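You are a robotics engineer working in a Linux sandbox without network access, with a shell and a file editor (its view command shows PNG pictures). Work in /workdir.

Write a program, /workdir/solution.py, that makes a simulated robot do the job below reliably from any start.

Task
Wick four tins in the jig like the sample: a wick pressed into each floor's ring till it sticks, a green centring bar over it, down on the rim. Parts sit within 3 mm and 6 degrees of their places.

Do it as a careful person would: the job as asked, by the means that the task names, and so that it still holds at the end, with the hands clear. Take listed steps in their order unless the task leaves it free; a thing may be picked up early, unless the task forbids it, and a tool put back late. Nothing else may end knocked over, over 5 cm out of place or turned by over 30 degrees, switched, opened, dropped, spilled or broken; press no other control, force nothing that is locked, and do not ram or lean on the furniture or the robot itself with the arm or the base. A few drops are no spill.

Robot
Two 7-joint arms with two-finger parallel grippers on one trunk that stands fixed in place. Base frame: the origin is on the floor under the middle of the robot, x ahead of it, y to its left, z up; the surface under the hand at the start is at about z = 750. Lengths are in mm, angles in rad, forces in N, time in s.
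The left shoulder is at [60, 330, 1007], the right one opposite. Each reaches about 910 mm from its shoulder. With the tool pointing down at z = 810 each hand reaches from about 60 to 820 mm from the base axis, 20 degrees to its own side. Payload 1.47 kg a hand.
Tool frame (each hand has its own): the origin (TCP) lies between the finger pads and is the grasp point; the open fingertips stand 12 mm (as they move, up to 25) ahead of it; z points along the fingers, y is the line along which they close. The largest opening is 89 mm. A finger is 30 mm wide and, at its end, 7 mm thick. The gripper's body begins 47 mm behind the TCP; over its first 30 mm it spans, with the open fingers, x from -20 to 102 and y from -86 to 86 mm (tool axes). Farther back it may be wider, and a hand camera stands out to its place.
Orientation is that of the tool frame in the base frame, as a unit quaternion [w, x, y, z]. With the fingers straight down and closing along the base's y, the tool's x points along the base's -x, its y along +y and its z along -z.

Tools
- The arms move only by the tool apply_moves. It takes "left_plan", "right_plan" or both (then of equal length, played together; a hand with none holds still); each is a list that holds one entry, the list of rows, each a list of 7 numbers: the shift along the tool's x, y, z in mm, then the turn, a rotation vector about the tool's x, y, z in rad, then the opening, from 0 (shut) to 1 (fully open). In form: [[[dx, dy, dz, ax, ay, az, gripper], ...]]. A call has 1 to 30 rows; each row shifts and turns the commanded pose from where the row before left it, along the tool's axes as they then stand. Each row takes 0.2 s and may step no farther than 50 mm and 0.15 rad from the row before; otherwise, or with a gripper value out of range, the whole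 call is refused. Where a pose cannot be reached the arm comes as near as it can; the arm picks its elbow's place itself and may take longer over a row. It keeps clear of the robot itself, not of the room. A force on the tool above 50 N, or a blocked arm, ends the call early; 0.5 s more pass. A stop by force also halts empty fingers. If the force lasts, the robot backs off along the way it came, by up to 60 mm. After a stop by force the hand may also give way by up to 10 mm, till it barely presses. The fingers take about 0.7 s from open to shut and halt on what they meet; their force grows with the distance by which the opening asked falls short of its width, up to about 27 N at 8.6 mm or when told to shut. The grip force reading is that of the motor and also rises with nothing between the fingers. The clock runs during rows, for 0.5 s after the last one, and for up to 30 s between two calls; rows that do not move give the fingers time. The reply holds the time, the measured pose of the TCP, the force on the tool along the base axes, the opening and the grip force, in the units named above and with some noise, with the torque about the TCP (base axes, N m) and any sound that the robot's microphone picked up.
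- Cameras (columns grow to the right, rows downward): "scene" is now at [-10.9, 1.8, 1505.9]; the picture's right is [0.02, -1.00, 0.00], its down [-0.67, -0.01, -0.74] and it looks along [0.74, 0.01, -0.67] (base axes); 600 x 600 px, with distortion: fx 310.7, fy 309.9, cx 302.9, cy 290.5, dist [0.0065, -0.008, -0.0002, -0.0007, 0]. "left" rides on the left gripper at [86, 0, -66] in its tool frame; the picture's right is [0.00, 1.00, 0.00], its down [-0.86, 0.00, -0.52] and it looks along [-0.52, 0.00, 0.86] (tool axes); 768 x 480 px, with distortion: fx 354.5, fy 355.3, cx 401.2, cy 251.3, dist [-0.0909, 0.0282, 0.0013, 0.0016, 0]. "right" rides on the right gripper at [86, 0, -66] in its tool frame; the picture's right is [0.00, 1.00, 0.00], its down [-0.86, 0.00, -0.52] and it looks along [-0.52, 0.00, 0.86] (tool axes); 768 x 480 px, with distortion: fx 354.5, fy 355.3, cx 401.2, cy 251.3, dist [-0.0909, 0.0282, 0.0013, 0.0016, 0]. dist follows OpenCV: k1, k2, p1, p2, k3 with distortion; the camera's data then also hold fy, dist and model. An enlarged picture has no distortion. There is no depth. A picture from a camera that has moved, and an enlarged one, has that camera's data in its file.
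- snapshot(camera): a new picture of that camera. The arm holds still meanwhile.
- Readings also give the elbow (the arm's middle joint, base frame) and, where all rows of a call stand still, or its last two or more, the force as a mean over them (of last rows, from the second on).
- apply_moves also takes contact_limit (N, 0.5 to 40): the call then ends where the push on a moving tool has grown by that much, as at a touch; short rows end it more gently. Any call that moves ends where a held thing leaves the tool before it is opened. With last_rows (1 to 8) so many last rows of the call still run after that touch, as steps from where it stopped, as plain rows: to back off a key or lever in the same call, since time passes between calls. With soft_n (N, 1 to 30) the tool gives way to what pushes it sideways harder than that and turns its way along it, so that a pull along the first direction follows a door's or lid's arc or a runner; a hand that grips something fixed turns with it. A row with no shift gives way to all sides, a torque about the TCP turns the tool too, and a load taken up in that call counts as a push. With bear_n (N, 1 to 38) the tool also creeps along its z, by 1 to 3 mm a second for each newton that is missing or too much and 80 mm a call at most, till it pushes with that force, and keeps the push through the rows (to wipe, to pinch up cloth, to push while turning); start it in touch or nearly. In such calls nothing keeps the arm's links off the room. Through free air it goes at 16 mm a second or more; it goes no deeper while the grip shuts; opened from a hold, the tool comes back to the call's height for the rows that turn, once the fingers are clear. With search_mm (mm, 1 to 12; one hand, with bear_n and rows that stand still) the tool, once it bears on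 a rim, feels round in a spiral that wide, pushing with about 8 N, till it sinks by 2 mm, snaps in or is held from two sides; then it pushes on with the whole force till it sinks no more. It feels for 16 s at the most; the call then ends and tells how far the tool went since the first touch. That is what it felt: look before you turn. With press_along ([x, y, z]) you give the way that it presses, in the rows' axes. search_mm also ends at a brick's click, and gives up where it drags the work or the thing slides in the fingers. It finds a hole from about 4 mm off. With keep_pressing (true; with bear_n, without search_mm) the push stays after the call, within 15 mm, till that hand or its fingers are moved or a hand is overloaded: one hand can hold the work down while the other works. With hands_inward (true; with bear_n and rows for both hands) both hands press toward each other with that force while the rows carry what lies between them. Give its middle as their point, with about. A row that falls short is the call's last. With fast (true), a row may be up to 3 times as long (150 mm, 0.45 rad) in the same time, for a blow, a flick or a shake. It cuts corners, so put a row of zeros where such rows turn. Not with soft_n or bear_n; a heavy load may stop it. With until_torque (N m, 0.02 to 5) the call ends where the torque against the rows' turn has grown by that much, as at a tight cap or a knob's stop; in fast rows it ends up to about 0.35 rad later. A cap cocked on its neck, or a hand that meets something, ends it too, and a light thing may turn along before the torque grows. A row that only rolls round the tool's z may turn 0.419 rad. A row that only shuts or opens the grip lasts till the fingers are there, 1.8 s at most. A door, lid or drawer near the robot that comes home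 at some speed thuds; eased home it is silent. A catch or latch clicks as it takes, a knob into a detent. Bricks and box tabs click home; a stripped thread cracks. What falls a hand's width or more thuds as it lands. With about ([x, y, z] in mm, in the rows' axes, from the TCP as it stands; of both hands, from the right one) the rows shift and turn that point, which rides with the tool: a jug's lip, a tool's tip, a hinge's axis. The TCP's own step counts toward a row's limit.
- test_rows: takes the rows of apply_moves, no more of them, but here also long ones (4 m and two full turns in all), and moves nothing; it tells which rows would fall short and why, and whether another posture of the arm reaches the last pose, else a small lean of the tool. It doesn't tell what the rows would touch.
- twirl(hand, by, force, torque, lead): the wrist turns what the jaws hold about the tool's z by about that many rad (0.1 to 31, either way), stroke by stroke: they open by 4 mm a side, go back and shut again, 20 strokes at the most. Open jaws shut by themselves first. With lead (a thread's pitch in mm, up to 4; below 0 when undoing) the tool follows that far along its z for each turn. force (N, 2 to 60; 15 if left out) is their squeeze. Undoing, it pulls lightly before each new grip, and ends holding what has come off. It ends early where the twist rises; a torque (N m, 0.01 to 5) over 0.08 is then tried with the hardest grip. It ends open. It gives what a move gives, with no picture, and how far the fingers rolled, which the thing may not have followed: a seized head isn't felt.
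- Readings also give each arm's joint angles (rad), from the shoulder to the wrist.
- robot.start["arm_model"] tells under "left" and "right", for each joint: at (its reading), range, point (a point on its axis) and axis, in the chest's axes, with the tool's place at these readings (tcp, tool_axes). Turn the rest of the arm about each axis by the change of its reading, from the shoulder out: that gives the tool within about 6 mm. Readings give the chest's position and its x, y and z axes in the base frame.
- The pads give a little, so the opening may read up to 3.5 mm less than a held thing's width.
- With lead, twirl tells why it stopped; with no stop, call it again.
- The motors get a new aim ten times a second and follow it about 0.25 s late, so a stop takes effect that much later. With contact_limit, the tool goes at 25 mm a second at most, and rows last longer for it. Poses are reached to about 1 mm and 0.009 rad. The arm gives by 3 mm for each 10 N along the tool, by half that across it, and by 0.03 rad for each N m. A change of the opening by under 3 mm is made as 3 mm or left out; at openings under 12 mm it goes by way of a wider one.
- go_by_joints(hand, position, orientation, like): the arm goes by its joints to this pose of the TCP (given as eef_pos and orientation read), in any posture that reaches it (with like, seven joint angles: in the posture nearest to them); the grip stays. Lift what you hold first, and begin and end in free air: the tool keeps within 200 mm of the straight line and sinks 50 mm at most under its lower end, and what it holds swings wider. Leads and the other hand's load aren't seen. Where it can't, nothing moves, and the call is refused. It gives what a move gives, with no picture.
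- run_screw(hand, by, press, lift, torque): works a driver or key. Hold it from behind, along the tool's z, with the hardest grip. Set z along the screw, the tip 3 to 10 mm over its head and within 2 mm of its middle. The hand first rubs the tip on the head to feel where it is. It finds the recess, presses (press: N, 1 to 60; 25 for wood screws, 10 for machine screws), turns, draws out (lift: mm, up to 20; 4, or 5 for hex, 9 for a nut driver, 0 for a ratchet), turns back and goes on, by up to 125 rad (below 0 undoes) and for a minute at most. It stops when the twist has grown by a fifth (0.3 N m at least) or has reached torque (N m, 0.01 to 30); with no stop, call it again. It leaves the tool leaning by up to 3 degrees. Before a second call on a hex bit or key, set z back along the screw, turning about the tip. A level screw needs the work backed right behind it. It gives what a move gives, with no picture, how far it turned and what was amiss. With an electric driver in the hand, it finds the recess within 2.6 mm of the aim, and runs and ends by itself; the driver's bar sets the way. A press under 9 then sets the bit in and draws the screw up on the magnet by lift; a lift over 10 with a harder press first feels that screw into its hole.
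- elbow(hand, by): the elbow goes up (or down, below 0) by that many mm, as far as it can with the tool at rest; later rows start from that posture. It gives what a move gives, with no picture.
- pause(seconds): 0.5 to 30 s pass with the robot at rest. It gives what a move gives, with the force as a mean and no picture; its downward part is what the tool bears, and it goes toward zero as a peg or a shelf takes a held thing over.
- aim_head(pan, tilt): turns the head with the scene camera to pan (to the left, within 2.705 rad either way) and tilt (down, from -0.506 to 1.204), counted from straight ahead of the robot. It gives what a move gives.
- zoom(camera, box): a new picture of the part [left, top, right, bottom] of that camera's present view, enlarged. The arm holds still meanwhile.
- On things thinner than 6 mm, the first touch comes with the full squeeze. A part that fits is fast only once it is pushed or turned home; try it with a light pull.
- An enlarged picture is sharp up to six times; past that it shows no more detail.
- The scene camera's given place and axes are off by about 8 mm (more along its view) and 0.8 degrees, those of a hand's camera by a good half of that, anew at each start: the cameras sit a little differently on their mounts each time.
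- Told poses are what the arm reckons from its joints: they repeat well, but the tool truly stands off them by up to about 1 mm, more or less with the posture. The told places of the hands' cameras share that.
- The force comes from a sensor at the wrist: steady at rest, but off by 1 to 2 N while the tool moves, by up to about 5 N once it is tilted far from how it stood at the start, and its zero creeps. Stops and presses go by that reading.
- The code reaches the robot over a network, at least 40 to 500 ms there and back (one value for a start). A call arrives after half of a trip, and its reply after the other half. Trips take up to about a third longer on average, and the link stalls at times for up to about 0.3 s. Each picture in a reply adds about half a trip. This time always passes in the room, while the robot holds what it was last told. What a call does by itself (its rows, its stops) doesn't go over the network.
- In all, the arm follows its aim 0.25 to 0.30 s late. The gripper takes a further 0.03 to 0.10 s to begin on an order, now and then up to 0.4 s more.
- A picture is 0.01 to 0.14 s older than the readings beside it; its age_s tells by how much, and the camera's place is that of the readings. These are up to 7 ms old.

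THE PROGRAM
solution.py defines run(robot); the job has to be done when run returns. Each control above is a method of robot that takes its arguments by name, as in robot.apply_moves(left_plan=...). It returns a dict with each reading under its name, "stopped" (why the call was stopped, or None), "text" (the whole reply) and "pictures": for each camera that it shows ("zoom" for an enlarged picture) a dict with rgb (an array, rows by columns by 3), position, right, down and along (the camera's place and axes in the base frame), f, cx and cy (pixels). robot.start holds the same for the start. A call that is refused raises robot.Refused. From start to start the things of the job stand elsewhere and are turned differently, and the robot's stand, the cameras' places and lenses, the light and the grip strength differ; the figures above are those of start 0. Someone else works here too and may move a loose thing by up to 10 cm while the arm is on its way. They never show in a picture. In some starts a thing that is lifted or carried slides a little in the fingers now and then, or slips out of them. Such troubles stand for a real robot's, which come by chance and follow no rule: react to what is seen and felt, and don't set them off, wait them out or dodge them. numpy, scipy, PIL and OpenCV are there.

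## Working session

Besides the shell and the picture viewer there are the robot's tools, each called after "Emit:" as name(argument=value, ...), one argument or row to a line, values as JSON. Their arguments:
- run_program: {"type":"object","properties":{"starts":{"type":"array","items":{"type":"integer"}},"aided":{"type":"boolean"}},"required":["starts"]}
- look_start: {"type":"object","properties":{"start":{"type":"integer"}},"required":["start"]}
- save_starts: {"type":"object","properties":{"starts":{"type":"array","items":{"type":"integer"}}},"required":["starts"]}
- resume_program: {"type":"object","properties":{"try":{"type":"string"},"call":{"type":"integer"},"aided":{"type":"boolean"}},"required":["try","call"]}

Start 0 reads:
t: 0.0
left_eef_pos: [367.5, 135.2, 1094.7]
left_orientation: [0.0, 0.0, 1.0, 0.0]
left_force: [0.0, 0.0, 0.0]
left_torque: [0.0, 0.0, 0.0]
left_opening: 88.8
left_gripper_force: 0.2
left_joint angles: [1.066, -0.421, -0.391, 2.049, -0.157, 1.485, -2.421]
left_elbow: [40.9, 405.9, 1293.8]
right_eef_pos: [392.7, -245.5, 1058.1]
right_orientation: [0.0, 0.001, 1.0, -0.001]
right_force: [0.0, 0.0, 0.0]
right_torque: [0.0, 0.0, 0.0]
right_opening: 88.8
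right_gripper_force: 0.0
right_joint angles: [1.304, -0.71, -0.75, 2.192, -0.463, 1.518, -2.424]
right_elbow: [52.1, -496.1, 1254.0]
chest position: [0.1, 0.1, 1006.8]
chest axes: [[1.0, -0.0002, 0.0], [0.0002, 1.0, 0.0], [0.0, 0.0, 1.0]]
head pan, tilt: [0.019, 0.738]
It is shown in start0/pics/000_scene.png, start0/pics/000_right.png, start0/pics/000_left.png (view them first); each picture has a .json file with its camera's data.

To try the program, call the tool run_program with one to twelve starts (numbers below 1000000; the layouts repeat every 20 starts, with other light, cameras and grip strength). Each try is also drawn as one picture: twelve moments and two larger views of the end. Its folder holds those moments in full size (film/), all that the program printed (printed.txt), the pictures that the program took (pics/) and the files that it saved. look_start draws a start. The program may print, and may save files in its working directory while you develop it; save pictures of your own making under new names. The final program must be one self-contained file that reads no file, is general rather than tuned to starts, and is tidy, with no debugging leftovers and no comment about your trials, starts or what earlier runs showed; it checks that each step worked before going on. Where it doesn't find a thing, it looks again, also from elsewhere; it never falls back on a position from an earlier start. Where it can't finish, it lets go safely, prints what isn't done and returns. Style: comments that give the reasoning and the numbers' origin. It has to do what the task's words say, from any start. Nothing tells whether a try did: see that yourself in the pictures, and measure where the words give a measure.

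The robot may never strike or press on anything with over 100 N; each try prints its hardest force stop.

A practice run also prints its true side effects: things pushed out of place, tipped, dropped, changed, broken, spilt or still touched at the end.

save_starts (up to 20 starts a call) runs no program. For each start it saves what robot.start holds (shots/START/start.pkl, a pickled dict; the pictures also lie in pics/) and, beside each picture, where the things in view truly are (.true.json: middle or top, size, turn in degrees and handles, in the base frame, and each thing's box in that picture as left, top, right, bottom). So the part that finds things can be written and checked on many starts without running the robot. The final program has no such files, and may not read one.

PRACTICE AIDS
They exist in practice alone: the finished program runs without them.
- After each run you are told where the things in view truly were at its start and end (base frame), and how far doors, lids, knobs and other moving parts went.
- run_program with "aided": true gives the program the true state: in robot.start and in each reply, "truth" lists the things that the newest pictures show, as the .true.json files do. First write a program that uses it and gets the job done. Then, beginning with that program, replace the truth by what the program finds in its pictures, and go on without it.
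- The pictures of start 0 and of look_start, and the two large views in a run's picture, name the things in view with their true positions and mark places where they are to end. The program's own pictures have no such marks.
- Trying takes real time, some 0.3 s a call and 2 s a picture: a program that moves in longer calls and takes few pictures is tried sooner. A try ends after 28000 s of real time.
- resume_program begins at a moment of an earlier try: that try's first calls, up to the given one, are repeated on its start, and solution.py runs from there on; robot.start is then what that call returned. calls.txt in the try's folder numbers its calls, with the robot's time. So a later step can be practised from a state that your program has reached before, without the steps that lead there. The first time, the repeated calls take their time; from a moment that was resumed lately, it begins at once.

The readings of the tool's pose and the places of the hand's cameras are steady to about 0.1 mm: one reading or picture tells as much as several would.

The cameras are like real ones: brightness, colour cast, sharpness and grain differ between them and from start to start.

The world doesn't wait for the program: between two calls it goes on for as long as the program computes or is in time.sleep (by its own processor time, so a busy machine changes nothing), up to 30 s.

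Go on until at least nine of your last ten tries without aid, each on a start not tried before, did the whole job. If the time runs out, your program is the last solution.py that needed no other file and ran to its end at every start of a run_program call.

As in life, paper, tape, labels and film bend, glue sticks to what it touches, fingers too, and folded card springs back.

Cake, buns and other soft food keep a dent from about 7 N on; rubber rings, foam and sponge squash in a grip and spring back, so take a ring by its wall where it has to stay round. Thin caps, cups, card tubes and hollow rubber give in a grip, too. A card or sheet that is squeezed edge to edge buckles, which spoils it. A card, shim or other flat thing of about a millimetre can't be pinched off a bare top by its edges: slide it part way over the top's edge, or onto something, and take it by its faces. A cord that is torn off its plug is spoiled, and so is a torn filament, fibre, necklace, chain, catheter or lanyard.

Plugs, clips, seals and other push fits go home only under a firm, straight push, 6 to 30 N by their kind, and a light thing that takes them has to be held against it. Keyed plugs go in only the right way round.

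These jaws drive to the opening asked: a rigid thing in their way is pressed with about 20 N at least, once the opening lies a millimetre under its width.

```bash
cd /workdir; ls -laR . | head -50; cat start0/pics/*.json; nproc; free -g; python3 -c "import numpy, scipy, cv2, PIL; print(numpy.__version__, scipy.__version__, cv2.__version__, PIL.__version__)"
```

```text
.:
total 16
drwxr-xr-x  4 agent agent 4096 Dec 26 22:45 .
drwxr-xr-x 22 root  root  4096 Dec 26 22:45 ..
drwxr-xr-x  2 agent agent 4096 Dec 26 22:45 pics
drwxr-xr-x  3 agent agent 4096 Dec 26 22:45 start0

./pics:
total 8
drwxr-xr-x 2 agent agent 4096 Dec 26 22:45 .
drwxr-xr-x 4 agent agent 4096 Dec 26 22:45 ..

./start0:
total 12
drwxr-xr-x 3 agent agent 4096 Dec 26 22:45 .
drwxr-xr-x 4 agent agent 4096 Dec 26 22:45 ..
drwxr-xr-x 2 agent agent 4096 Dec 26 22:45 pics

./start0/pics:
total 1492
drwxr-xr-x 2 agent agent   4096 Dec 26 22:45 .
drwxr-xr-x 3 agent agent   4096 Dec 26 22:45 ..
-rw-r--r-- 1 agent agent    270 Jan  1  1970 000_left.json
-rw-r--r-- 1 agent agent 531230 Jan  1  1970 000_left.png
-rw-r--r-- 1 agent agent    270 Jan  1  1970 000_right.json
-rw-r--r-- 1 agent agent 529569 Jan  1  1970 000_right.png
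-rw-r--r-- 1 agent agent    271 Jan  1  1970 000_scene.json
-rw-r--r-- 1 agent agent 439745 Jan  1  1970 000_scene.png
{"position": [280.6, 135.3, 1159.1], "right": [0.0013, 1.0, -0.0016], "down": [0.8554, -0.0003, 0.5179], "along": [0.5179, -0.002, -0.8554], "f": 354.5, "cx": 401.2, "cy": 251.3, "fy": 355.3, "dist": [-0.0909, 0.0282, 0.0013, 0.0016, 0], "model": "radial", "age_s": 0.1}{"position": [307.2, -245.4, 1124.3], "right": [0.0023, 1.0, -0.0031], "down": [0.8554, -0.0003, 0.518], "along": [0.518, -0.0038, -0.8554], "f": 354.5, "cx": 401.2, "cy": 251.3, "fy": 355.3, "dist": [-0.0909, 0.0282, 0.0013, 0.0016, 0], "model": "radial", "age_s": 0.1}{"position": [-10.9, 1.8, 1505.9], "right": [0.0194, -0.9998, 0.0], "down": [-0.6728, -0.013, -0.7397], "along": [0.7395, 0.0143, -0.673], "f": 310.7, "cx": 302.9, "cy": 290.5, "fy": 309.9, "dist": [0.0065, -0.008, -0.0002, -0.0007, 0], "model": "radial", "age_s": 0.112}2
               total        used        free      shared  buff/cache   available
Mem:               3           0           3           0           0           3
Swap:              0           0           0
2.3.5 1.16.1 4.12.0 12.3.0
```

View /workdir/start0/pics/000_scene.png

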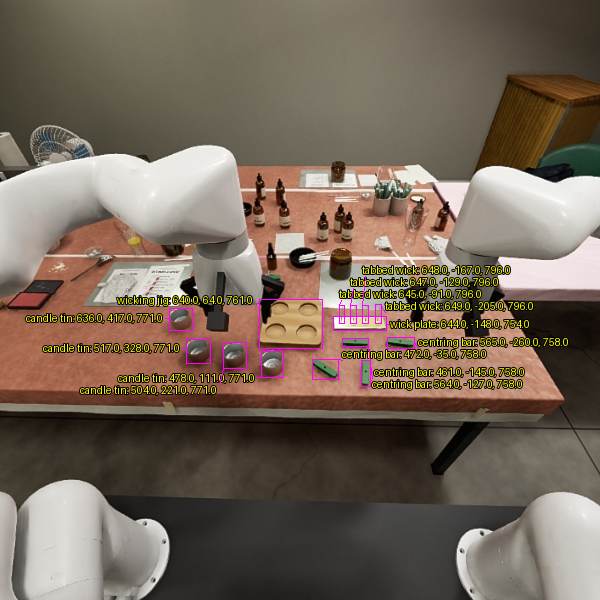

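View /workdir/start0/pics/000_right.png

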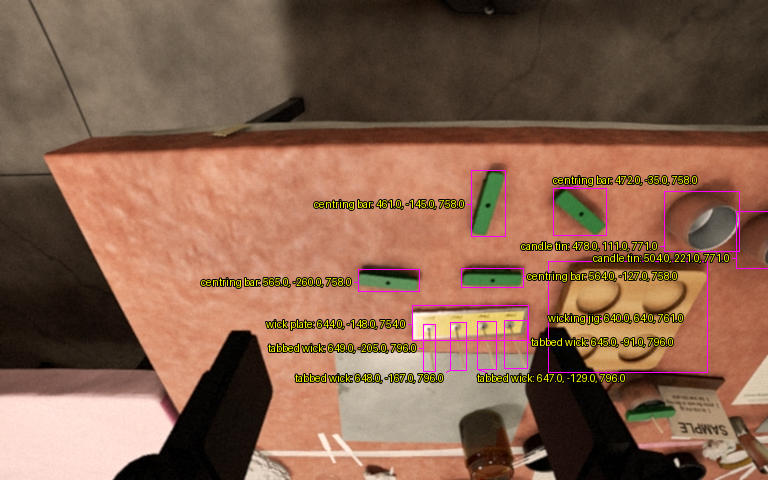

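View /workdir/start0/pics/000_left.png

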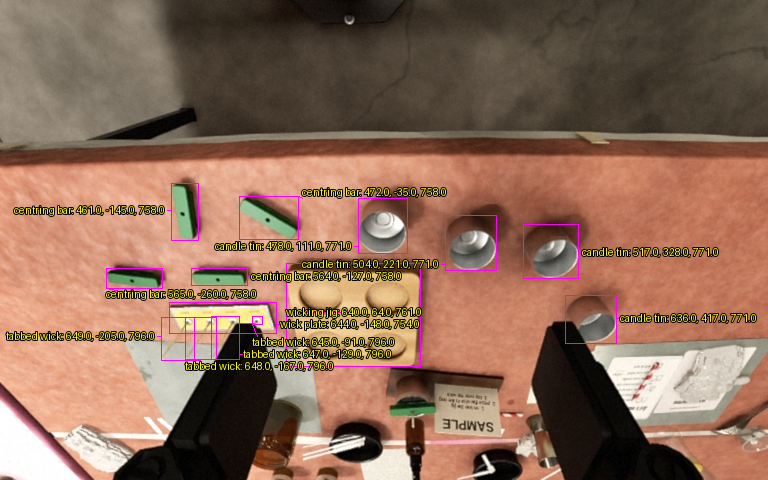

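Emit:
save_starts(
  starts=[0,1,2,3,4,5,6,7,8,9,10,11,12,13,14,15,16,17,18,19],
)

```text
shots/0: start.pkl, pics/000_scene.true.json, pics/000_right.true.json, pics/000_left.true.json
shots/1: start.pkl, pics/000_scene.true.json, pics/000_right.true.json, pics/000_left.true.json
shots/2: start.pkl, pics/000_scene.true.json, pics/000_right.true.json, pics/000_left.true.json
shots/3: start.pkl, pics/000_scene.true.json, pics/000_right.true.json, pics/000_left.true.json
shots/4: start.pkl, pics/000_scene.true.json, pics/000_right.true.json, pics/000_left.true.json
shots/5: start.pkl, pics/000_scene.true.json, pics/000_right.true.json, pics/000_left.true.json
shots/6: start.pkl, pics/000_scene.true.json, pics/000_right.true.json, pics/000_left.true.json
shots/7: start.pkl, pics/000_scene.true.json, pics/000_right.true.json, pics/000_left.true.json
shots/8: start.pkl, pics/000_scene.true.json, pics/000_right.true.json, pics/000_left.true.json
shots/9: start.pkl, pics/000_scene.true.json, pics/000_right.true.json, pics/000_left.true.json
shots/10: start.pkl, pics/000_scene.true.json, pics/000_right.true.json, pics/000_left.true.json
shots/11: start.pkl, pics/000_scene.true.json, pics/000_right.true.json, pics/000_left.true.json
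shots/12: start.pkl, pics/000_scene.true.json, pics/000_right.true.json, pics/000_left.true.json
shots/13: start.pkl, pics/000_scene.true.json, pics/000_right.true.json, pics/000_left.true.json
shots/14: start.pkl, pics/000_scene.true.json, pics/000_right.true.json, pics/000_left.true.json
shots/15: start.pkl, pics/000_scene.true.json, pics/000_right.true.json, pics/000_left.true.json
shots/16: start.pkl, pics/000_scene.true.json, pics/000_right.true.json, pics/000_left.true.json
shots/17: start.pkl, pics/000_scene.true.json, pics/000_right.true.json, pics/000_left.true.json
shots/18: start.pkl, pics/000_scene.true.json, pics/000_right.true.json, pics/000_left.true.json
shots/19: start.pkl, pics/000_scene.true.json, pics/000_right.true.json, pics/000_left.true.json
```

```bash
cd /workdir; ls shots/0 shots/0/pics; cat shots/0/pics/000_scene.true.json; echo; python3 -c "
import pickle
d=pickle.load(open('shots/0/start.pkl','rb'))
for k,v in d.items():
    if k=='pictures':
        for c,p in v.items(): print(c,{a:(b if a!='rgb' else b.shape) for a,b in p.items()})
    else: print(k,repr(v))
"
```

```text
shots/0:
pics
start.pkl

shots/0/pics:
000_left.json
000_left.png
000_left.true.json
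000_right.json
000_right.png
000_right.true.json
000_scene.json
000_scene.png
000_scene.true.json
{"time_s": 0.0, "things": [{"name": "wicking jig", "centre": [640.0, 64.0, 761.0], "size": [185.0, 185.0, 22.0], "yaw": 88.0, "tilt": 0, "foot_top_z": [750.0, 772.0], "box": [259, 299, 322, 348]}, {"name": "candle tin", "centre": [636.0, 417.0, 771.0], "size": [58.0, 58.0, 42.0], "yaw": 94.0, "tilt": 0, "foot_top_z": [750.0, 792.0], "box": [169, 308, 192, 330]}, {"name": "tabbed wick", "centre": [645.0, -91.0, 796.0], "size": [15.0, 15.0, 76.0], "yaw": -88.0, "tilt": 0, "foot_top_z": [758.0, 834.0], "box": [339, 305, 344, 323]}, {"name": "centring bar", "centre": [461.0, -145.0, 758.0], "size": [76.0, 18.0, 16.0], "yaw": 171.0, "tilt": 0, "foot_top_z": [750.0, 766.0], "box": [361, 360, 370, 386]}, {"name": "candle tin", "centre": [478.0, 111.0, 771.0], "size": [58.0, 58.0, 42.0], "yaw": 57.0, "tilt": 0, "foot_top_z": [750.0, 792.0], "box": [261, 351, 283, 377]}, {"name": "tabbed wick", "centre": [647.0, -129.0, 796.0], "size": [15.0, 15.0, 76.0], "yaw": -88.0, "tilt": 0, "foot_top_z": [758.0, 834.0], "box": [350, 305, 356, 323]}, {"name": "centring bar", "centre": [472.0, -35.0, 758.0], "size": [76.0, 18.0, 16.0], "yaw": -126.0, "tilt": 0, "foot_top_z": [750.0, 766.0], "box": [312, 359, 338, 379]}, {"name": "candle tin", "centre": [517.0, 328.0, 771.0], "size": [58.0, 58.0, 42.0], "yaw": 172.0, "tilt": 0, "foot_top_z": [750.0, 792.0], "box": [186, 339, 210, 363]}, {"name": "tabbed wick", "centre": [648.0, -167.0, 796.0], "size": [15.0, 15.0, 76.0], "yaw": -88.0, "tilt": 0, "foot_top_z": [758.0, 834.0], "box": [362, 305, 368, 323]}, {"name": "centring bar", "centre": [564.0, -127.0, 758.0], "size": [76.0, 18.0, 16.0], "yaw": 89.0, "tilt": 0, "foot_top_z": [750.0, 766.0], "box":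 [342, 338, 368, 346]}, {"name": "candle tin", "centre": [504.0, 221.0, 771.0], "size": [58.0, 58.0, 42.0], "yaw": -168.0, "tilt": 0, "foot_top_z": [750.0, 792.0], "box": [223, 342, 246, 368]}, {"name": "tabbed wick", "centre": [649.0, -205.0, 796.0], "size": [15.0, 15.0, 76.0], "yaw": -88.0, "tilt": 0, "foot_top_z": [758.0, 834.0], "box": [375, 304, 381, 323]}, {"name": "centring bar", "centre": [565.0, -260.0, 758.0], "size": [76.0, 18.0, 16.0], "yaw": 82.0, "tilt": 0, "foot_top_z": [750.0, 766.0], "box": [387, 337, 414, 348]}, {"name": "wick plate", "centre": [644.0, -148.0, 754.0], "size": [160.0, 50.0, 8.0], "yaw": -88.0, "tilt": 0, "foot_top_z": [750.0, 758.0], "box": [333, 316, 386, 330]}]}
stopped None
text 't: 0.0\nleft_eef_pos: [367.5, 135.2, 1094.7]\nleft_orientation: [0.0, 0.0, 1.0, 0.0]\nleft_force: [0.0, 0.0, 0.0]\nleft_torque: [0.0, 0.0, 0.0]\nleft_opening: 88.8\nleft_gripper_force: 0.2\nleft_joint angles: [1.066, -0.421, -0.391, 2.049, -0.157, 1.485, -2.421]\nleft_elbow: [40.9, 405.9, 1293.8]\nright_eef_pos: [392.7, -245.5, 1058.1]\nright_orientation: [0.0, 0.001, 1.0, -0.001]\nright_force: [0.0, 0.0, 0.0]\nright_torque: [0.0, 0.0, 0.0]\nright_opening: 88.8\nright_gripper_force: 0.0\nright_joint angles: [1.304, -0.71, -0.75, 2.192, -0.463, 1.518, -2.424]\nright_elbow: [52.1, -496.1, 1254.0]\nchest position: [0.1, 0.1, 1006.8]\nchest axes: [[1.0, -0.0002, 0.0], [0.0002, 1.0, 0.0], [0.0, 0.0, 1.0]]\nhead pan, tilt: [0.019, 0.738]'
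t 0.0
left_eef_pos [367.5, 135.2, 1094.7]
left_orientation [0.0, 0.0, 1.0, 0.0]
left_force [0.0, 0.0, 0.0]
left_torque [0.0, 0.0, 0.0]
left_opening 88.8
left_gripper_force 0.2
left_joint angles [1.066, -0.421, -0.391, 2.049, -0.157, 1.485, -2.421]
left_elbow [40.9, 405.9, 1293.8]
right_eef_pos [392.7, -245.5, 1058.1]
right_orientation [0.0, 0.001, 1.0, -0.001]
right_force [0.0, 0.0, 0.0]
right_torque [0.0, 0.0, 0.0]
right_opening 88.8
right_gripper_force 0.0
right_joint angles [1.304, -0.71, -0.75, 2.192, -0.463, 1.518, -2.424]
right_elbow [52.1, -496.1, 1254.0]
chest position [0.1, 0.1, 1006.8]
chest axes [[1.0, -0.0002, 0.0], [0.0002, 1.0, 0.0], [0.0, 0.0, 1.0]]
head pan, tilt [0.019, 0.738]
scene {'position': array([ -10.9,    1.8, 1505.9]), 'right': array([ 0.0194, -0.9998,  0.    ]), 'down': array([-0.6728, -0.013 , -0.7397]), 'along': array([ 0.7395,  0.0143, -0.673 ]), 'f': 310.7, 'cx': 302.9, 'cy': 290.5, 'fy': 309.9, 'dist': array([ 0.0065, -0.008 , -0.0002, -0.0007,  0.    ]), 'model': 'radial', 'age_s': 0.112, 'rgb': (600, 600, 3)}
right {'position': array([ 307.2, -245.4, 1124.3]), 'right': array([ 0.0023,  1.    , -0.0031]), 'down': array([ 8.554e-01, -3.000e-04,  5.180e-01]), 'along': array([ 0.518 , -0.0038, -0.8554]), 'f': 354.5, 'cx': 401.2, 'cy': 251.3, 'fy': 355.3, 'dist': array([-0.0909,  0.0282,  0.0013,  0.0016,  0.    ]), 'model': 'radial', 'age_s': 0.1, 'rgb': (480, 768, 3)}
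left {'position': array([ 280.6,  135.3, 1159.1]), 'right': array([ 0.0013,  1.    , -0.0016]), 'down': array([ 8.554e-01, -3.000e-04,  5.179e-01]), 'along': array([ 0.5179, -0.002 , -0.8554]), 'f': 354.5, 'cx': 401.2, 'cy': 251.3, 'fy': 355.3, 'dist': array([-0.0909,  0.0282,  0.0013,  0.0016,  0.    ]), 'model': 'radial', 'age_s': 0.1, 'rgb': (480, 768, 3)}
arm_model {'left': {'at': [1.06675, -0.42115, -0.3906, 2.04937, -0.15708, 1.48545, -2.4213], 'range': [[-3.05433, 3.05433], [-2.02458, 2.05949], [-3.05433, 3.05433], [-0.05236, 3.15905], [-3.05433, 3.05433], [-1.65806, 3.10669], [-3.05433, 3.05433]], 'point': [[60.0, 330.0, 0.0], [60.0, 330.0, 0.0], [2.2, 434.9, 267.4], [41.1, 405.7, 287.2], [310.3, 185.3, 334.5], [310.3, 185.3, 334.5], [367.5, 135.2, 237.5]], 'axis': [[0.0, 0.0, -1.0], [0.8756, 0.483, 0.0], [0.1974, -0.358, -0.9126], [0.6419, 0.7508, -0.1556], [-0.7486, 0.6576, 0.0847], [0.66, 0.7513, 0.0003], [-0.0006, 0.0001, 1.0]], 'slides': [False, False, False, False, False, False, False], 'tcp': [367.6, 135.1, 87.7], 'tool_axes': [[-1.0, 0.0005, -0.0006], [0.0005, 1.0, -0.0001], [0.0006, -0.0001, -1.0]]}, 'right': {'at': [1.30376, -0.7107, -0.75014, 2.19248, -0.46286, 1.51826, -2.42444], 'range': [[-3.05433, 3.05433], [-2.02458, 2.05949], [-3.05433, 3.05433], [-0.05236, 3.15905], [-3.05433, 3.05433], [-1.65806, 3.10669], [-3.05433, 3.05433]], 'point': [[60.0, -330.0, 0.0], [60.0, -330.0, 0.0], [9.6, -514.4, 222.1], [51.8, -495.7, 247.1], [335.3, -295.0, 298.1], [335.3, -295.0, 298.1], [392.7, -245.3, 201.0]], 'axis': [[0.0, 0.0, 1.0], [-0.9646, 0.2638, 0.0], [-0.1721, -0.6292, 0.7579], [-0.5694, 0.6914, 0.4447], [0.7536, 0.6551, -0.0534], [-0.6561, 0.7547, -0.0014], [0.0003, -0.0016, -1.0]], 'slides': [False, False, False, False, False, False, False], 'tcp':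 [392.8, -245.5, 51.2], 'tool_axes': [[-1.0, 0.0015, -0.0003], [0.0015, 1.0, -0.0016], [0.0003, -0.0016, -1.0]]}}
```

```bash
cd /workdir; python3 -c "
import json,pickle
for s in range(20):
    th={}
    for c in ['scene','left','right']:
        for t in json.load(open(f'shots/{s}/pics/000_{c}.true.json'))['things']:
            th[(t['name'],tuple(t['centre']))]=t
    d=pickle.load(open(f'shots/{s}/start.pkl','rb'))
    print('---',s,d['left_eef_pos'],d['right_eef_pos'],d['chest position'],d['head pan, tilt'])
    for n in sorted(set(k[0] for k in th)):
        L=[t for k,t in th.items() if k[0]==n]
        print('  ',n,L[0]['size'],L[0]['foot_top_z'],[(int(t['centre'][0]),int(t['centre'][1]),int(t['yaw'])) for t in L])
"
python3 -c "
import cv2,numpy as np
for k in range(0,20,10):
    ims=[cv2.imread(f'/workdir/shots/{s}/pics/000_scene.png')[170:450,60:560] for s in range(k,k+10)]
    ims+= [np.zeros_like(ims[0])]*2
    cv2.imwrite(f'/workdir/pics/m{k}.png',np.vstack([np.hstack(ims[i:i+3]) for i in range(0,12,3)]))
"
```

```text
--- 0 [367.5, 135.2, 1094.7] [392.7, -245.5, 1058.1] [0.1, 0.1, 1006.8] [0.019, 0.738]
   candle tin [58.0, 58.0, 42.0] [750.0, 792.0] [(636, 417, 94), (478, 111, 57), (517, 328, 172), (504, 221, -168)]
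   centring bar [76.0, 18.0, 16.0] [750.0, 766.0] [(461, -145, 171), (472, -35, -126), (564, -127, 89), (565, -260, 82)]
   tabbed wick [15.0, 15.0, 76.0] [758.0, 834.0] [(645, -91, -88), (647, -129, -88), (648, -167, -88), (649, -205, -88)]
   wick plate [160.0, 50.0, 8.0] [750.0, 758.0] [(644, -148, -88)]
   wicking jig [185.0, 185.0, 22.0] [750.0, 772.0] [(640, 64, 88)]
--- 1 [449.1, 289.4, 1044.6] [376.2, -109.2, 1078.6] [0.1, 0.1, 1006.8] [0.281, 1.037]
   candle tin [58.0, 58.0, 42.0] [750.0, 792.0] [(409, 394, -32), (306, 288, 174), (468, 279, -87), (454, 485, 172)]
   centring bar [76.0, 18.0, 16.0] [750.0, 766.0] [(389, -91, 39), (302, 165, -160), (289, -92, 63), (336, 12, -79)]
   sample board [200.0, 75.0, 87.0] [750.0, 837.0] [(661, 167, -105)]Traceback (most recent call last):
  File "<string>", line 12, in <module>
    print('  ',n,L[0]['size'],L[0]['foot_top_z'],[(int(t['centre'][0]),int(t['centre'][1]),int(t['yaw'])) for t in L])
                 ~~~~^^^^^^^^
KeyError: 'size'
```

View /workdir/pics/m0.png

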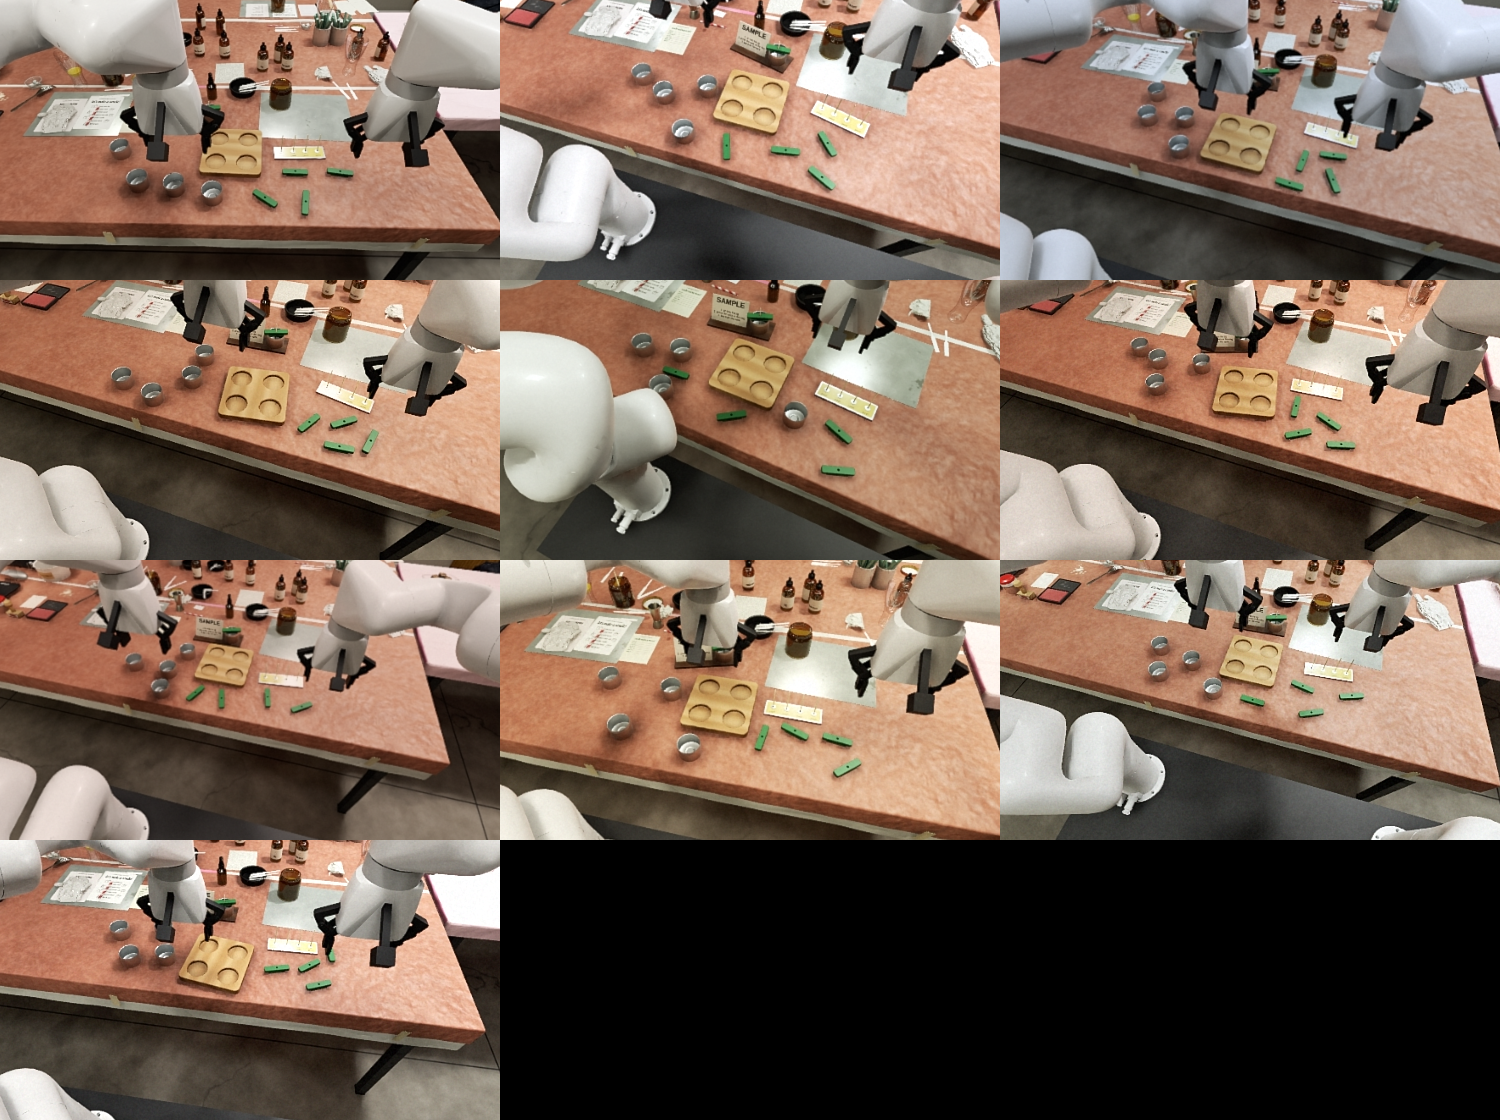

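View /workdir/pics/m10.png

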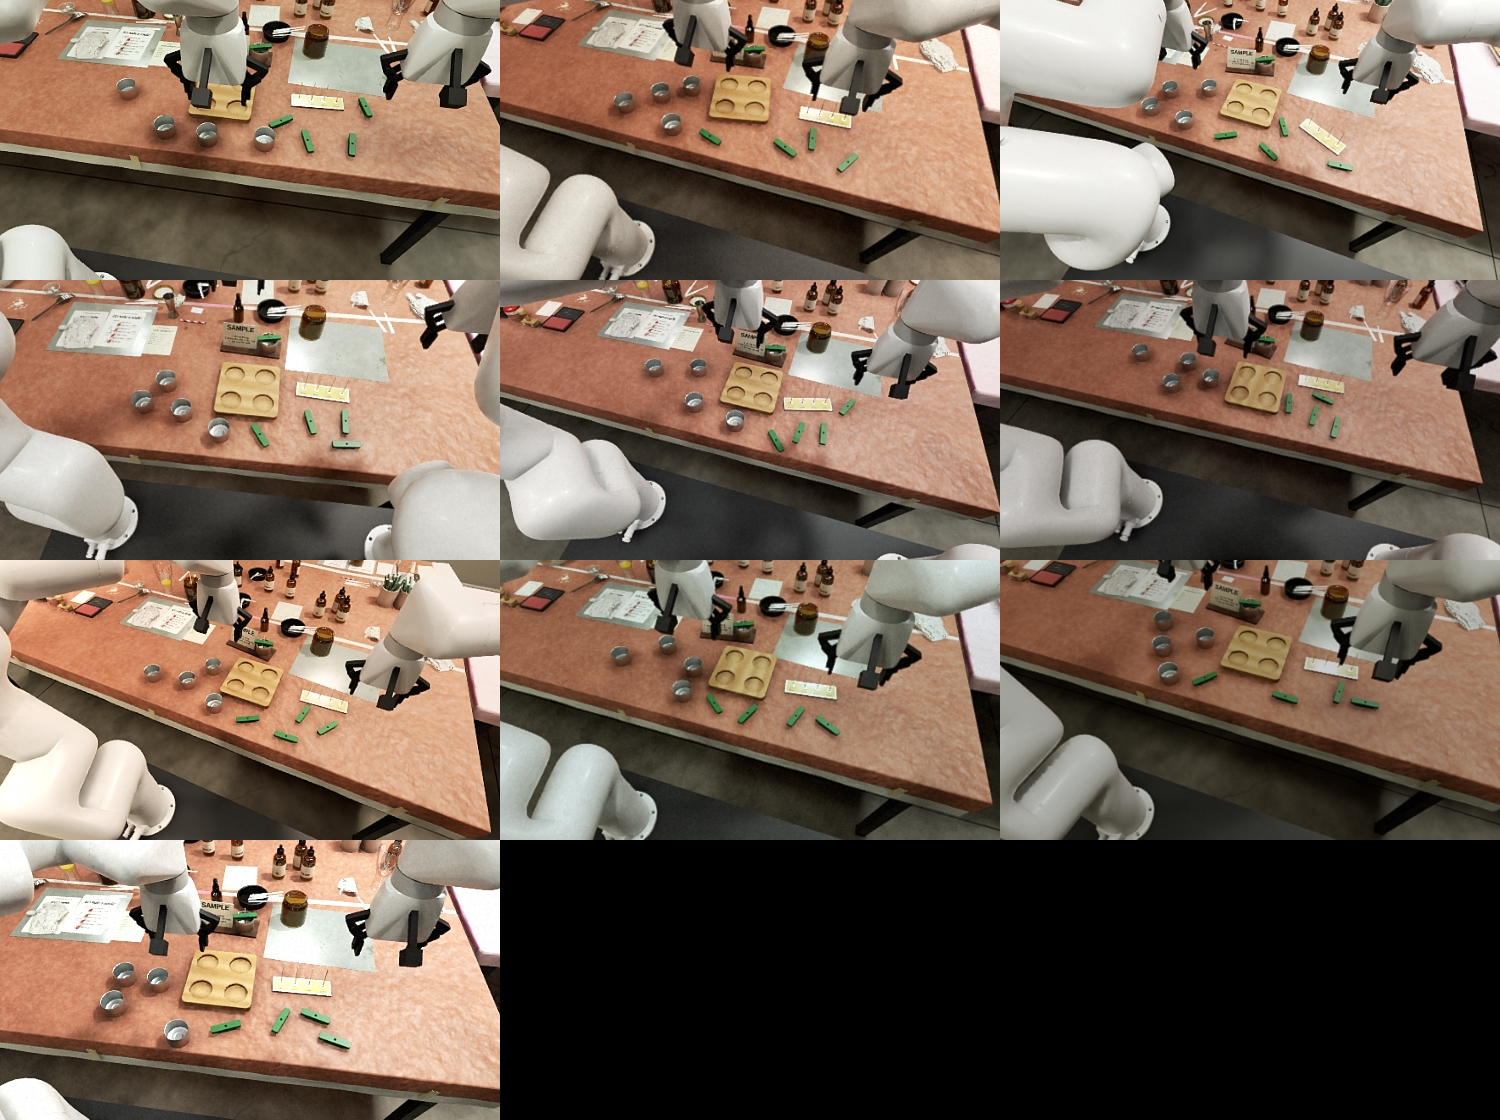

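```bash
cd /workdir; python3 -c "
import json,pickle
for s in range(20):
    th={}
    for c in ['scene','left','right']:
        for t in json.load(open(f'shots/{s}/pics/000_{c}.true.json'))['things']:
            th[(t['name'],tuple(t.get('centre',t.get('top',[]))))]=t
    d=pickle.load(open(f'shots/{s}/start.pkl','rb'))
    print('---',s,d['left_eef_pos'],d['right_eef_pos'],d['chest position'],d['head pan, tilt'],d['pictures']['scene']['position'],d['pictures']['scene']['f'],d['pictures']['left']['f'])
    for n in sorted(set(k[0] for k in th)):
        L=[t for k,t in th.items() if k[0]==n]
        if 'size' not in L[0]: print('  ',L); continue
        print('  ',n,L[0]['size'],L[0]['foot_top_z'],[(int(t['centre'][0]),int(t['centre'][1]),int(t['yaw'])) for t in L])
"

```

```text
--- 0 [367.5, 135.2, 1094.7] [392.7, -245.5, 1058.1] [0.1, 0.1, 1006.8] [0.019, 0.738] [ -10.9    1.8 1505.9] 310.7 354.5
   candle tin [58.0, 58.0, 42.0] [750.0, 792.0] [(636, 417, 94), (478, 111, 57), (517, 328, 172), (504, 221, -168)]
   centring bar [76.0, 18.0, 16.0] [750.0, 766.0] [(461, -145, 171), (472, -35, -126), (564, -127, 89), (565, -260, 82)]
   tabbed wick [15.0, 15.0, 76.0] [758.0, 834.0] [(645, -91, -88), (647, -129, -88), (648, -167, -88), (649, -205, -88)]
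   wick plate [160.0, 50.0, 8.0] [750.0, 758.0] [(644, -148, -88)]
   wicking jig [185.0, 185.0, 22.0] [750.0, 772.0] [(640, 64, 88)]
--- 1 [449.1, 289.4, 1044.6] [376.2, -109.2, 1078.6] [0.1, 0.1, 1006.8] [0.281, 1.037] [ -32.1   20.3 1481.3] 294.6 354.5
   candle tin [58.0, 58.0, 42.0] [750.0, 792.0] [(409, 394, -32), (306, 288, 174), (468, 279, -87), (454, 485, 172)]
   centring bar [76.0, 18.0, 16.0] [750.0, 766.0] [(389, -91, 39), (302, 165, -160), (289, -92, 63), (336, 12, -79)]
   sample board [200.0, 75.0, 87.0] [750.0, 837.0] [(661, 167, -105)]
   [{'name': 'spray button', 'centre': [775.0, 206.0, 854.0], 'moves': 'slides', 'axis': [0.0, 0.0, -1.0], 'now': -0.0, 'shut_open': [0.0, 4.0]}]
   tabbed wick [15.0, 15.0, 76.0] [758.0, 834.0] [(499, -58, -104), (490, -95, -104), (481, -132, -104), (472, -169, -104)]
   wick plate [160.0, 50.0, 8.0] [750.0, 758.0] [(482, -113, -104)]
   wicking jig [185.0, 185.0, 22.0] [750.0, 772.0] [(465, 140, -90)]
--- 2 [425.2, 183.5, 1062.1] [450.7, -105.4, 1026.2] [0.1, -0.0, 1007.1] [0.281, 0.801] [ -17.5   24.4 1500.2] 325.7 354.5
   candle tin [58.0, 58.0, 42.0] [750.0, 792.0] [(584, 506, -136), (610, 391, -38), (495, 359, -10), (696, 530, 116)]
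   centring bar [76.0, 18.0, 16.0] [750.0, 766.0] [(598, -72, 97), (513, -78, 25), (468, 32, -94), (555, 9, -8)]
   tabbed wick [15.0, 15.0, 76.0] [758.0, 834.0] [(690, -3, -96), (687, -41, -96), (683, -78, -96), (679, -116, -96)]
   wick plate [160.0, 50.0, 8.0] [750.0, 758.0] [(682, -59, -96)]
   wicking jig [185.0, 185.0, 22.0] [750.0, 772.0] [(572, 201, -92)]
--- 3 [409.0, 216.1, 1079.7] [442.4, -136.8, 1001.5] [-0.2, 0.1, 1007.0] [0.325, 0.906] [ -24.6   26.1 1491.3] 321.9 354.5
   candle tin [58.0, 58.0, 42.0] [750.0, 792.0] [(445, 450, 117), (542, 371, 81), (642, 371, -83), (472, 561, -47)]
   centring bar [76.0, 18.0, 16.0] [750.0, 766.0] [(491, -153, 164), (498, 8, -31), (531, -80, 127), (448, -79, -85)]
   tabbed wick [15.0, 15.0, 76.0] [758.0, 834.0] [(641, -16, -101), (634, -54, -101), (626, -91, -101), (619, -128, -101)]
   wick plate [160.0, 50.0, 8.0] [750.0, 758.0] [(627, -72, -101)]
   wicking jig [185.0, 185.0, 22.0] [750.0, 772.0] [(547, 176, -171)]
--- 4 [363.5, 476.8, 1100.8] [459.7, 51.6, 994.8] [0.0, 0.1, 1006.9] [0.438, 1.011] [ -34.4   31.7 1483.2] 326.1 354.5
   candle jar [81.0, 81.0, 94.0] [751.0, 845.0] [(739, 49, -20)]
   candle tin [58.0, 58.0, 42.0] [750.0, 792.0] [(443, 452, -40), (413, 560, -32), (382, 85, 125), (311, 433, -98)]
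   centring bar [76.0, 18.0, 16.0] [750.0, 766.0] [(391, -28, -113), (374, 430, 94), (318, 232, -55), (292, -55, -70)]
   metal sheet [325.0, 245.0, 1.0] [750.0, 751.0] [(679, -38, -93)]
   tabbed wick [15.0, 15.0, 76.0] [758.0, 834.0] [(499, 36, -95), (496, -2, -95), (493, -40, -95), (490, -77, -95)]
   wick plate [160.0, 50.0, 8.0] [750.0, 758.0] [(492, -20, -95)]
   wicking jig [185.0, 185.0, 22.0] [750.0, 772.0] [(465, 240, -90)]
--- 5 [412.9, 209.6, 1071.9] [370.4, -127.9, 1073.0] [-0.1, -0.0, 1007.2] [0.33, 0.913] [ -25.1   26.3 1490.8] 301.7 354.5
   candle tin [58.0, 58.0, 42.0] [750.0, 792.0] [(608, 390, 94), (616, 623, 86), (583, 536, -112), (479, 489, 87)]
   centring bar [76.0, 18.0, 16.0] [750.0, 766.0] [(539, 58, 2), (449, 32, 121), (517, -42, 65), (449, -85, -75)]
   tabbed wick [15.0, 15.0, 76.0] [758.0, 834.0] [(630, 68, -87), (632, 30, -87), (634, -8, -87), (637, -46, -87)]
   wick plate [160.0, 50.0, 8.0] [750.0, 758.0] [(630, 11, -87)]
   wicking jig [185.0, 185.0, 22.0] [750.0, 772.0] [(549, 216, -79)]
--- 6 [375.6, 326.6, 1096.9] [454.3, -87.0, 1005.5] [-0.0, 0.2, 1006.9] [0.236, 0.857] [ -19.7   19.7 1495.3] 270.8 354.5
   candle tin [58.0, 58.0, 42.0] [750.0, 792.0] [(582, 431, -105), (587, 566, -35), (688, 396, 67), (492, 418, -22)]
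   centring bar [76.0, 18.0, 16.0] [750.0, 766.0] [(549, 58, -168), (510, 302, -27), (537, -58, -55), (508, 209, 16)]
   tabbed wick [15.0, 15.0, 76.0] [758.0, 834.0] [(642, 82, -84), (645, 44, -84), (649, 7, -84), (653, -31, -84)]
   wick plate [160.0, 50.0, 8.0] [750.0, 758.0] [(644, 25, -84)]
   wicking jig [185.0, 185.0, 22.0] [750.0, 772.0] [(665, 240, -90)]
--- 7 [429.9, 171.6, 1037.9] [360.5, -154.1, 1083.4] [-0.0, -0.0, 1007.1] [0.195, 0.846] [ -18.4   16.5 1496.3] 328.4 354.5
   candle tin [58.0, 58.0, 42.0] [750.0, 792.0] [(381, 429, 126), (537, 534, -173), (358, 232, -127), (532, 340, -94)]
   centring bar [76.0, 18.0, 16.0] [750.0, 766.0] [(465, -24, 69), (387, -159, 129), (430, 59, 171), (463, -134, -97)]
   sample board [200.0, 75.0, 87.0] [750.0, 837.0] [(692, 283, -74)]
   [{'name': 'spray button', 'centre': [825.0, 256.0, 854.0], 'moves': 'slides', 'axis': [0.0, 0.0, -1.0], 'now': -0.0, 'shut_open': [0.0, 4.0]}]
   tabbed wick [15.0, 15.0, 76.0] [758.0, 834.0] [(537, 44, -91), (537, 6, -91), (536, -32, -91), (535, -70, -91)]
   wick plate [160.0, 50.0, 8.0] [750.0, 758.0] [(533, -13, -91)]
   wicking jig [185.0, 185.0, 22.0] [750.0, 772.0] [(515, 190, -90)]
--- 8 [350.7, 174.3, 1097.4] [444.5, -128.0, 1025.0] [-0.1, 0.2, 1006.9] [0.278, 0.997] [ -29.3   20.7 1484.2] 264.1 354.5
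   candle jar [81.0, 81.0, 94.0] [751.0, 845.0] [(789, -51, -20)]
   candle tin [58.0, 58.0, 42.0] [750.0, 792.0] [(451, 335, -80), (378, 424, 66), (483, 466, -9), (365, 229, 23)]
   centring bar [76.0, 18.0, 16.0] [750.0, 766.0] [(363, 99, -92), (456, -44, 77), (368, -83, -66), (462, -198, -71)]
   metal sheet [325.0, 245.0, 1.0] [750.0, 751.0] [(729, -138, -93)]
   tabbed wick [15.0, 15.0, 76.0] [758.0, 834.0] [(540, -62, -86), (542, -100, -86), (545, -138, -86), (548, -176, -86)]
   wick plate [160.0, 50.0, 8.0] [750.0, 758.0] [(541, -119, -86)]
   wicking jig [185.0, 185.0, 22.0] [750.0, 772.0] [(515, 140, -90)]
--- 9 [426.8, 180.0, 1032.4] [363.0, -146.6, 1101.6] [0.0, 0.1, 1006.8] [0.143, 0.864] [ -18.6   12.1 1494.8] 309.8 354.5
   candle tin [58.0, 58.0, 42.0] [750.0, 792.0] [(566, 308, -92), (545, 412, -118), (673, 344, 138), (647, 483, 18)]
   centring bar [76.0, 18.0, 16.0] [750.0, 766.0] [(570, -31, 105), (596, -129, 127), (526, -155, -68), (660, -196, -172)]
   tabbed wick [15.0, 15.0, 76.0] [758.0, 834.0] [(675, -19, -88), (676, -57, -88), (677, -95, -88), (678, -133, -88)]
   wicking jig [185.0, 185.0, 22.0] [750.0, 772.0] [(569, 148, 171)]
--- 10 [374.0, 115.5, 1076.3] [431.3, -238.0, 1074.4] [-0.2, 0.0, 1007.0] [0.136, 0.88] [ -19.5   11.3 1493.5] 325.5 354.5
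   candle tin [58.0, 58.0, 42.0] [750.0, 792.0] [(509, 311, 92), (637, 472, 149), (510, 30, 172), (500, 187, -25)]
   centring bar [76.0, 18.0, 16.0] [750.0, 766.0] [(590, -11, -54), (531, -88, 17), (537, -211, 176), (686, -259, 16)]
   tabbed wick [15.0, 15.0, 76.0] [758.0, 834.0] [(690, -58, -87), (692, -96, -87), (693, -134, -87), (695, -172, -87)]
   wick plate [160.0, 50.0, 8.0] [750.0, 758.0] [(690, -116, -87)]
   wicking jig [185.0, 185.0, 22.0] [750.0, 772.0] [(663, 172, -90)]
--- 11 [405.7, 222.8, 1071.9] [387.3, -57.2, 1060.1] [-0.1, -0.1, 1006.8] [0.29, 0.934] [ -25.5   22.8 1489. ] 292.5 354.5
   candle tin [58.0, 58.0, 42.0] [750.0, 792.0] [(569, 369, -102), (441, 545, -75), (406, 367, -136), (512, 454, -83)]
   centring bar [76.0, 18.0, 16.0] [750.0, 766.0] [(403, 246, -110), (430, 25, -116), (482, -47, 4), (432, -154, 146)]
   tabbed wick [15.0, 15.0, 76.0] [758.0, 834.0] [(579, -17, -88), (580, -55, -88), (582, -93, -88), (583, -131, -88)]
   wick plate [160.0, 50.0, 8.0] [750.0, 758.0] [(578, -74, -88)]
   wicking jig [185.0, 185.0, 22.0] [750.0, 772.0] [(574, 200, -80)]
--- 12 [407.8, 345.2, 1053.9] [478.3, -123.3, 1022.6] [-0.0, -0.1, 1007.0] [0.33, 0.935] [ -26.6   25.9 1488.9] 258.5 354.5
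   candle jar [81.0, 81.0, 94.0] [751.0, 845.0] [(839, -1, -20)]
   candle tin [58.0, 58.0, 42.0] [750.0, 792.0] [(406, 382, 55), (516, 495, 4), (572, 361, 144), (420, 521, -68)]
   centring bar [76.0, 18.0, 16.0] [750.0, 766.0] [(387, 76, 58), (399, 228, -63), (498, 53, 27), (412, -149, -85)]
   metal sheet [325.0, 245.0, 1.0] [750.0, 751.0] [(779, -88, -93)]
   tabbed wick [15.0, 15.0, 76.0] [758.0, 834.0] [(537, -29, -117), (520, -63, -117), (503, -97, -117), (486, -131, -117)]
   wick plate [160.0, 50.0, 8.0] [750.0, 758.0] [(508, -79, -117)]
   wicking jig [185.0, 185.0, 22.0] [750.0, 772.0] [(565, 190, -90)]
--- 13 [498.6, 75.0, 1101.7] [401.5, -352.8, 1081.2] [-0.1, -0.2, 1007.1] [0.103, 1.021] [ -28.5    7.7 1482.4] 289.8 354.5
   candle tin [58.0, 58.0, 42.0] [750.0, 792.0] [(381, 339, 8), (462, 289, -88), (366, 220, -79), (314, 105, 91)]
   centring bar [76.0, 18.0, 16.0] [750.0, 766.0] [(316, -242, 95), (375, -145, 15), (319, -6, 35), (387, -244, 178)]
   sample board [200.0, 75.0, 87.0] [750.0, 837.0] [(648, 49, -93)]
   [{'name': 'spray button', 'centre': [775.0, 106.0, 854.0], 'moves': 'slides', 'axis': [0.0, 0.0, -1.0], 'now': -0.0, 'shut_open': [0.0, 4.0], 'box': [704, 412, 723, 429]}]
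   tabbed wick [15.0, 15.0, 76.0] [758.0, 834.0] [(491, -129, -93), (489, -167, -93), (486, -205, -93), (484, -242, -93)]
   wick plate [160.0, 50.0, 8.0] [750.0, 758.0] [(484, -185, -93)]
   wicking jig [185.0, 185.0, 22.0] [750.0, 772.0] [(465, 40, -90)]
--- 14 [434.1, 159.7, 1054.7] [425.5, -182.1, 1006.8] [0.0, -0.0, 1007.0] [0.29, 0.986] [ -28.9   21.9 1485. ] 258.6 354.5
   candle tin [58.0, 58.0, 42.0] [750.0, 792.0] [(539, 349, 141), (362, 157, 0), (496, 503, -163), (393, 307, -145)]
   centring bar [76.0, 18.0, 16.0] [750.0, 766.0] [(335, 20, 40), (382, -44, -11), (400, -117, 3), (520, -184, -28)]
   metal sheet [325.0, 245.0, 1.0] [750.0, 751.0] [(729, -138, -93)]
   sample board [200.0, 75.0, 87.0] [750.0, 837.0] [(686, 155, -95)]
   tabbed wick [15.0, 15.0, 76.0] [758.0, 834.0] [(488, 1, -76), (498, -36, -76), (507, -73, -76), (516, -110, -76)]
   wick plate [160.0, 50.0, 8.0] [750.0, 758.0] [(499, -55, -76)]
   wicking jig [185.0, 185.0, 22.0] [750.0, 772.0] [(515, 140, -90)]
--- 15 [358.8, 156.9, 1090.9] [391.1, -247.0, 1087.3] [0.1, 0.1, 1007.1] [0.227, 0.97] [ -26.6   17.4 1486.2] 254.4 354.5
   candle tin [58.0, 58.0, 42.0] [750.0, 792.0] [(445, 389, 75), (500, 263, -27), (555, 368, -28), (553, 558, -102)]
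   centring bar [76.0, 18.0, 16.0] [750.0, 766.0] [(472, -18, 5), (446, -105, 172), (523, -128, -108), (419, -175, 172)]
   tabbed wick [15.0, 15.0, 76.0] [758.0, 834.0] [(590, -61, -89), (591, -99, -89), (591, -137, -89), (592, -175, -89)]
   wick plate [160.0, 50.0, 8.0] [750.0, 758.0] [(588, -118, -89)]
   wicking jig [185.0, 185.0, 22.0] [750.0, 772.0] [(513, 103, 179)]
--- 16 [474.5, 303.7, 1045.8] [450.2, -108.4, 1007.6] [-0.1, 0.1, 1006.9] [0.398, 0.871] [ -24.6   32.4 1494.3] 262.3 354.5
   candle tin [58.0, 58.0, 42.0] [750.0, 792.0] [(470, 455, -90), (449, 590, -111), (567, 401, 133), (416, 320, 144)]
   centring bar [76.0, 18.0, 16.0] [750.0, 766.0] [(410, 195, 119), (397, 61, -87), (479, -53, -38), (500, 32, -15)]
   metal sheet [325.0, 245.0, 1.0] [750.0, 751.0] [(779, -38, -93)]
   sample board [200.0, 75.0, 87.0] [750.0, 837.0] [(744, 317, -98)]
   tabbed wick [15.0, 15.0, 76.0] [758.0, 834.0] [(583, 36, -87), (585, -2, -87), (587, -40, -87), (589, -78, -87)]
   wick plate [160.0, 50.0, 8.0] [750.0, 758.0] [(583, -21, -87)]
   wicking jig [185.0, 185.0, 22.0] [750.0, 772.0] [(565, 240, -90)]
--- 17 [387.5, 252.7, 1088.8] [382.0, -84.6, 1068.9] [-0.1, 0.0, 1007.1] [0.307, 0.913] [ -24.6   24.6 1490.7] 295.0 354.5
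   candle tin [58.0, 58.0, 42.0] [750.0, 792.0] [(597, 489, -163), (427, 354, 177), (527, 361, -18), (502, 617, 174)]
   centring bar [76.0, 18.0, 16.0] [750.0, 766.0] [(413, 142, -25), (419, 250, 49), (446, 5, 158), (442, -87, 62)]
   tabbed wick [15.0, 15.0, 76.0] [758.0, 834.0] [(555, 37, -83), (560, -1, -83), (564, -39, -83), (569, -77, -83)]
   wick plate [160.0, 50.0, 8.0] [750.0, 758.0] [(559, -20, -83)]
   wicking jig [185.0, 185.0, 22.0] [750.0, 772.0] [(565, 201, 0)]
--- 18 [548.1, 353.9, 1036.2] [383.9, -78.1, 1073.3] [-0.0, -0.1, 1007.0] [0.325, 0.925] [ -25.7   25.7 1489.8] 316.4 354.5
   candle tin [58.0, 58.0, 42.0] [750.0, 792.0] [(640, 528, 144), (535, 477, -157), (441, 408, 11), (611, 364, 82)]
   centring bar [76.0, 18.0, 16.0] [750.0, 766.0] [(478, 67, 87), (467, 307, -43), (545, -75, 175), (532, -149, -86)]
   record card [95.0, 135.0, 0.0] [750.0, 751.0] [(798, 514, -88)]
   sample board [200.0, 75.0, 87.0] [750.0, 837.0] [(793, 328, -97)]
   tabbed wick [15.0, 15.0, 76.0] [758.0, 834.0] [(630, 17, -86), (633, -21, -86), (636, -59, -86), (639, -97, -86)]
   wick plate [160.0, 50.0, 8.0] [750.0, 758.0] [(632, -40, -86)]
   wicking jig [185.0, 185.0, 22.0] [750.0, 772.0] [(615, 190, -90)]
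--- 19 [419.1, 196.8, 1011.7] [418.1, -199.4, 1043.2] [0.1, -0.0, 1007.0] [0.122, 0.883] [ -19.5   10.2 1493.2] 330.2 354.5
   candle tin [58.0, 58.0, 42.0] [750.0, 792.0] [(331, 216, -157), (489, 405, -144), (482, 306, -73), (393, 401, 89)]
   centring bar [76.0, 18.0, 16.0] [750.0, 766.0] [(369, 104, 113), (365, -165, 75), (427, -119, 73), (404, -32, 156)]
   metal sheet [325.0, 245.0, 1.0] [750.0, 751.0] [(729, -138, -93)]
   sample board [200.0, 75.0, 87.0] [750.0, 837.0] [(735, 157, -94)]
   tabbed wick [15.0, 15.0, 76.0] [758.0, 834.0] [(523, -27, -89), (524, -65, -89), (524, -103, -89), (525, -141, -89)]
   wick plate [160.0, 50.0, 8.0] [750.0, 758.0] [(521, -84, -89)]
   wicking jig [185.0, 185.0, 22.0] [750.0, 772.0] [(515, 140, -90)]
```

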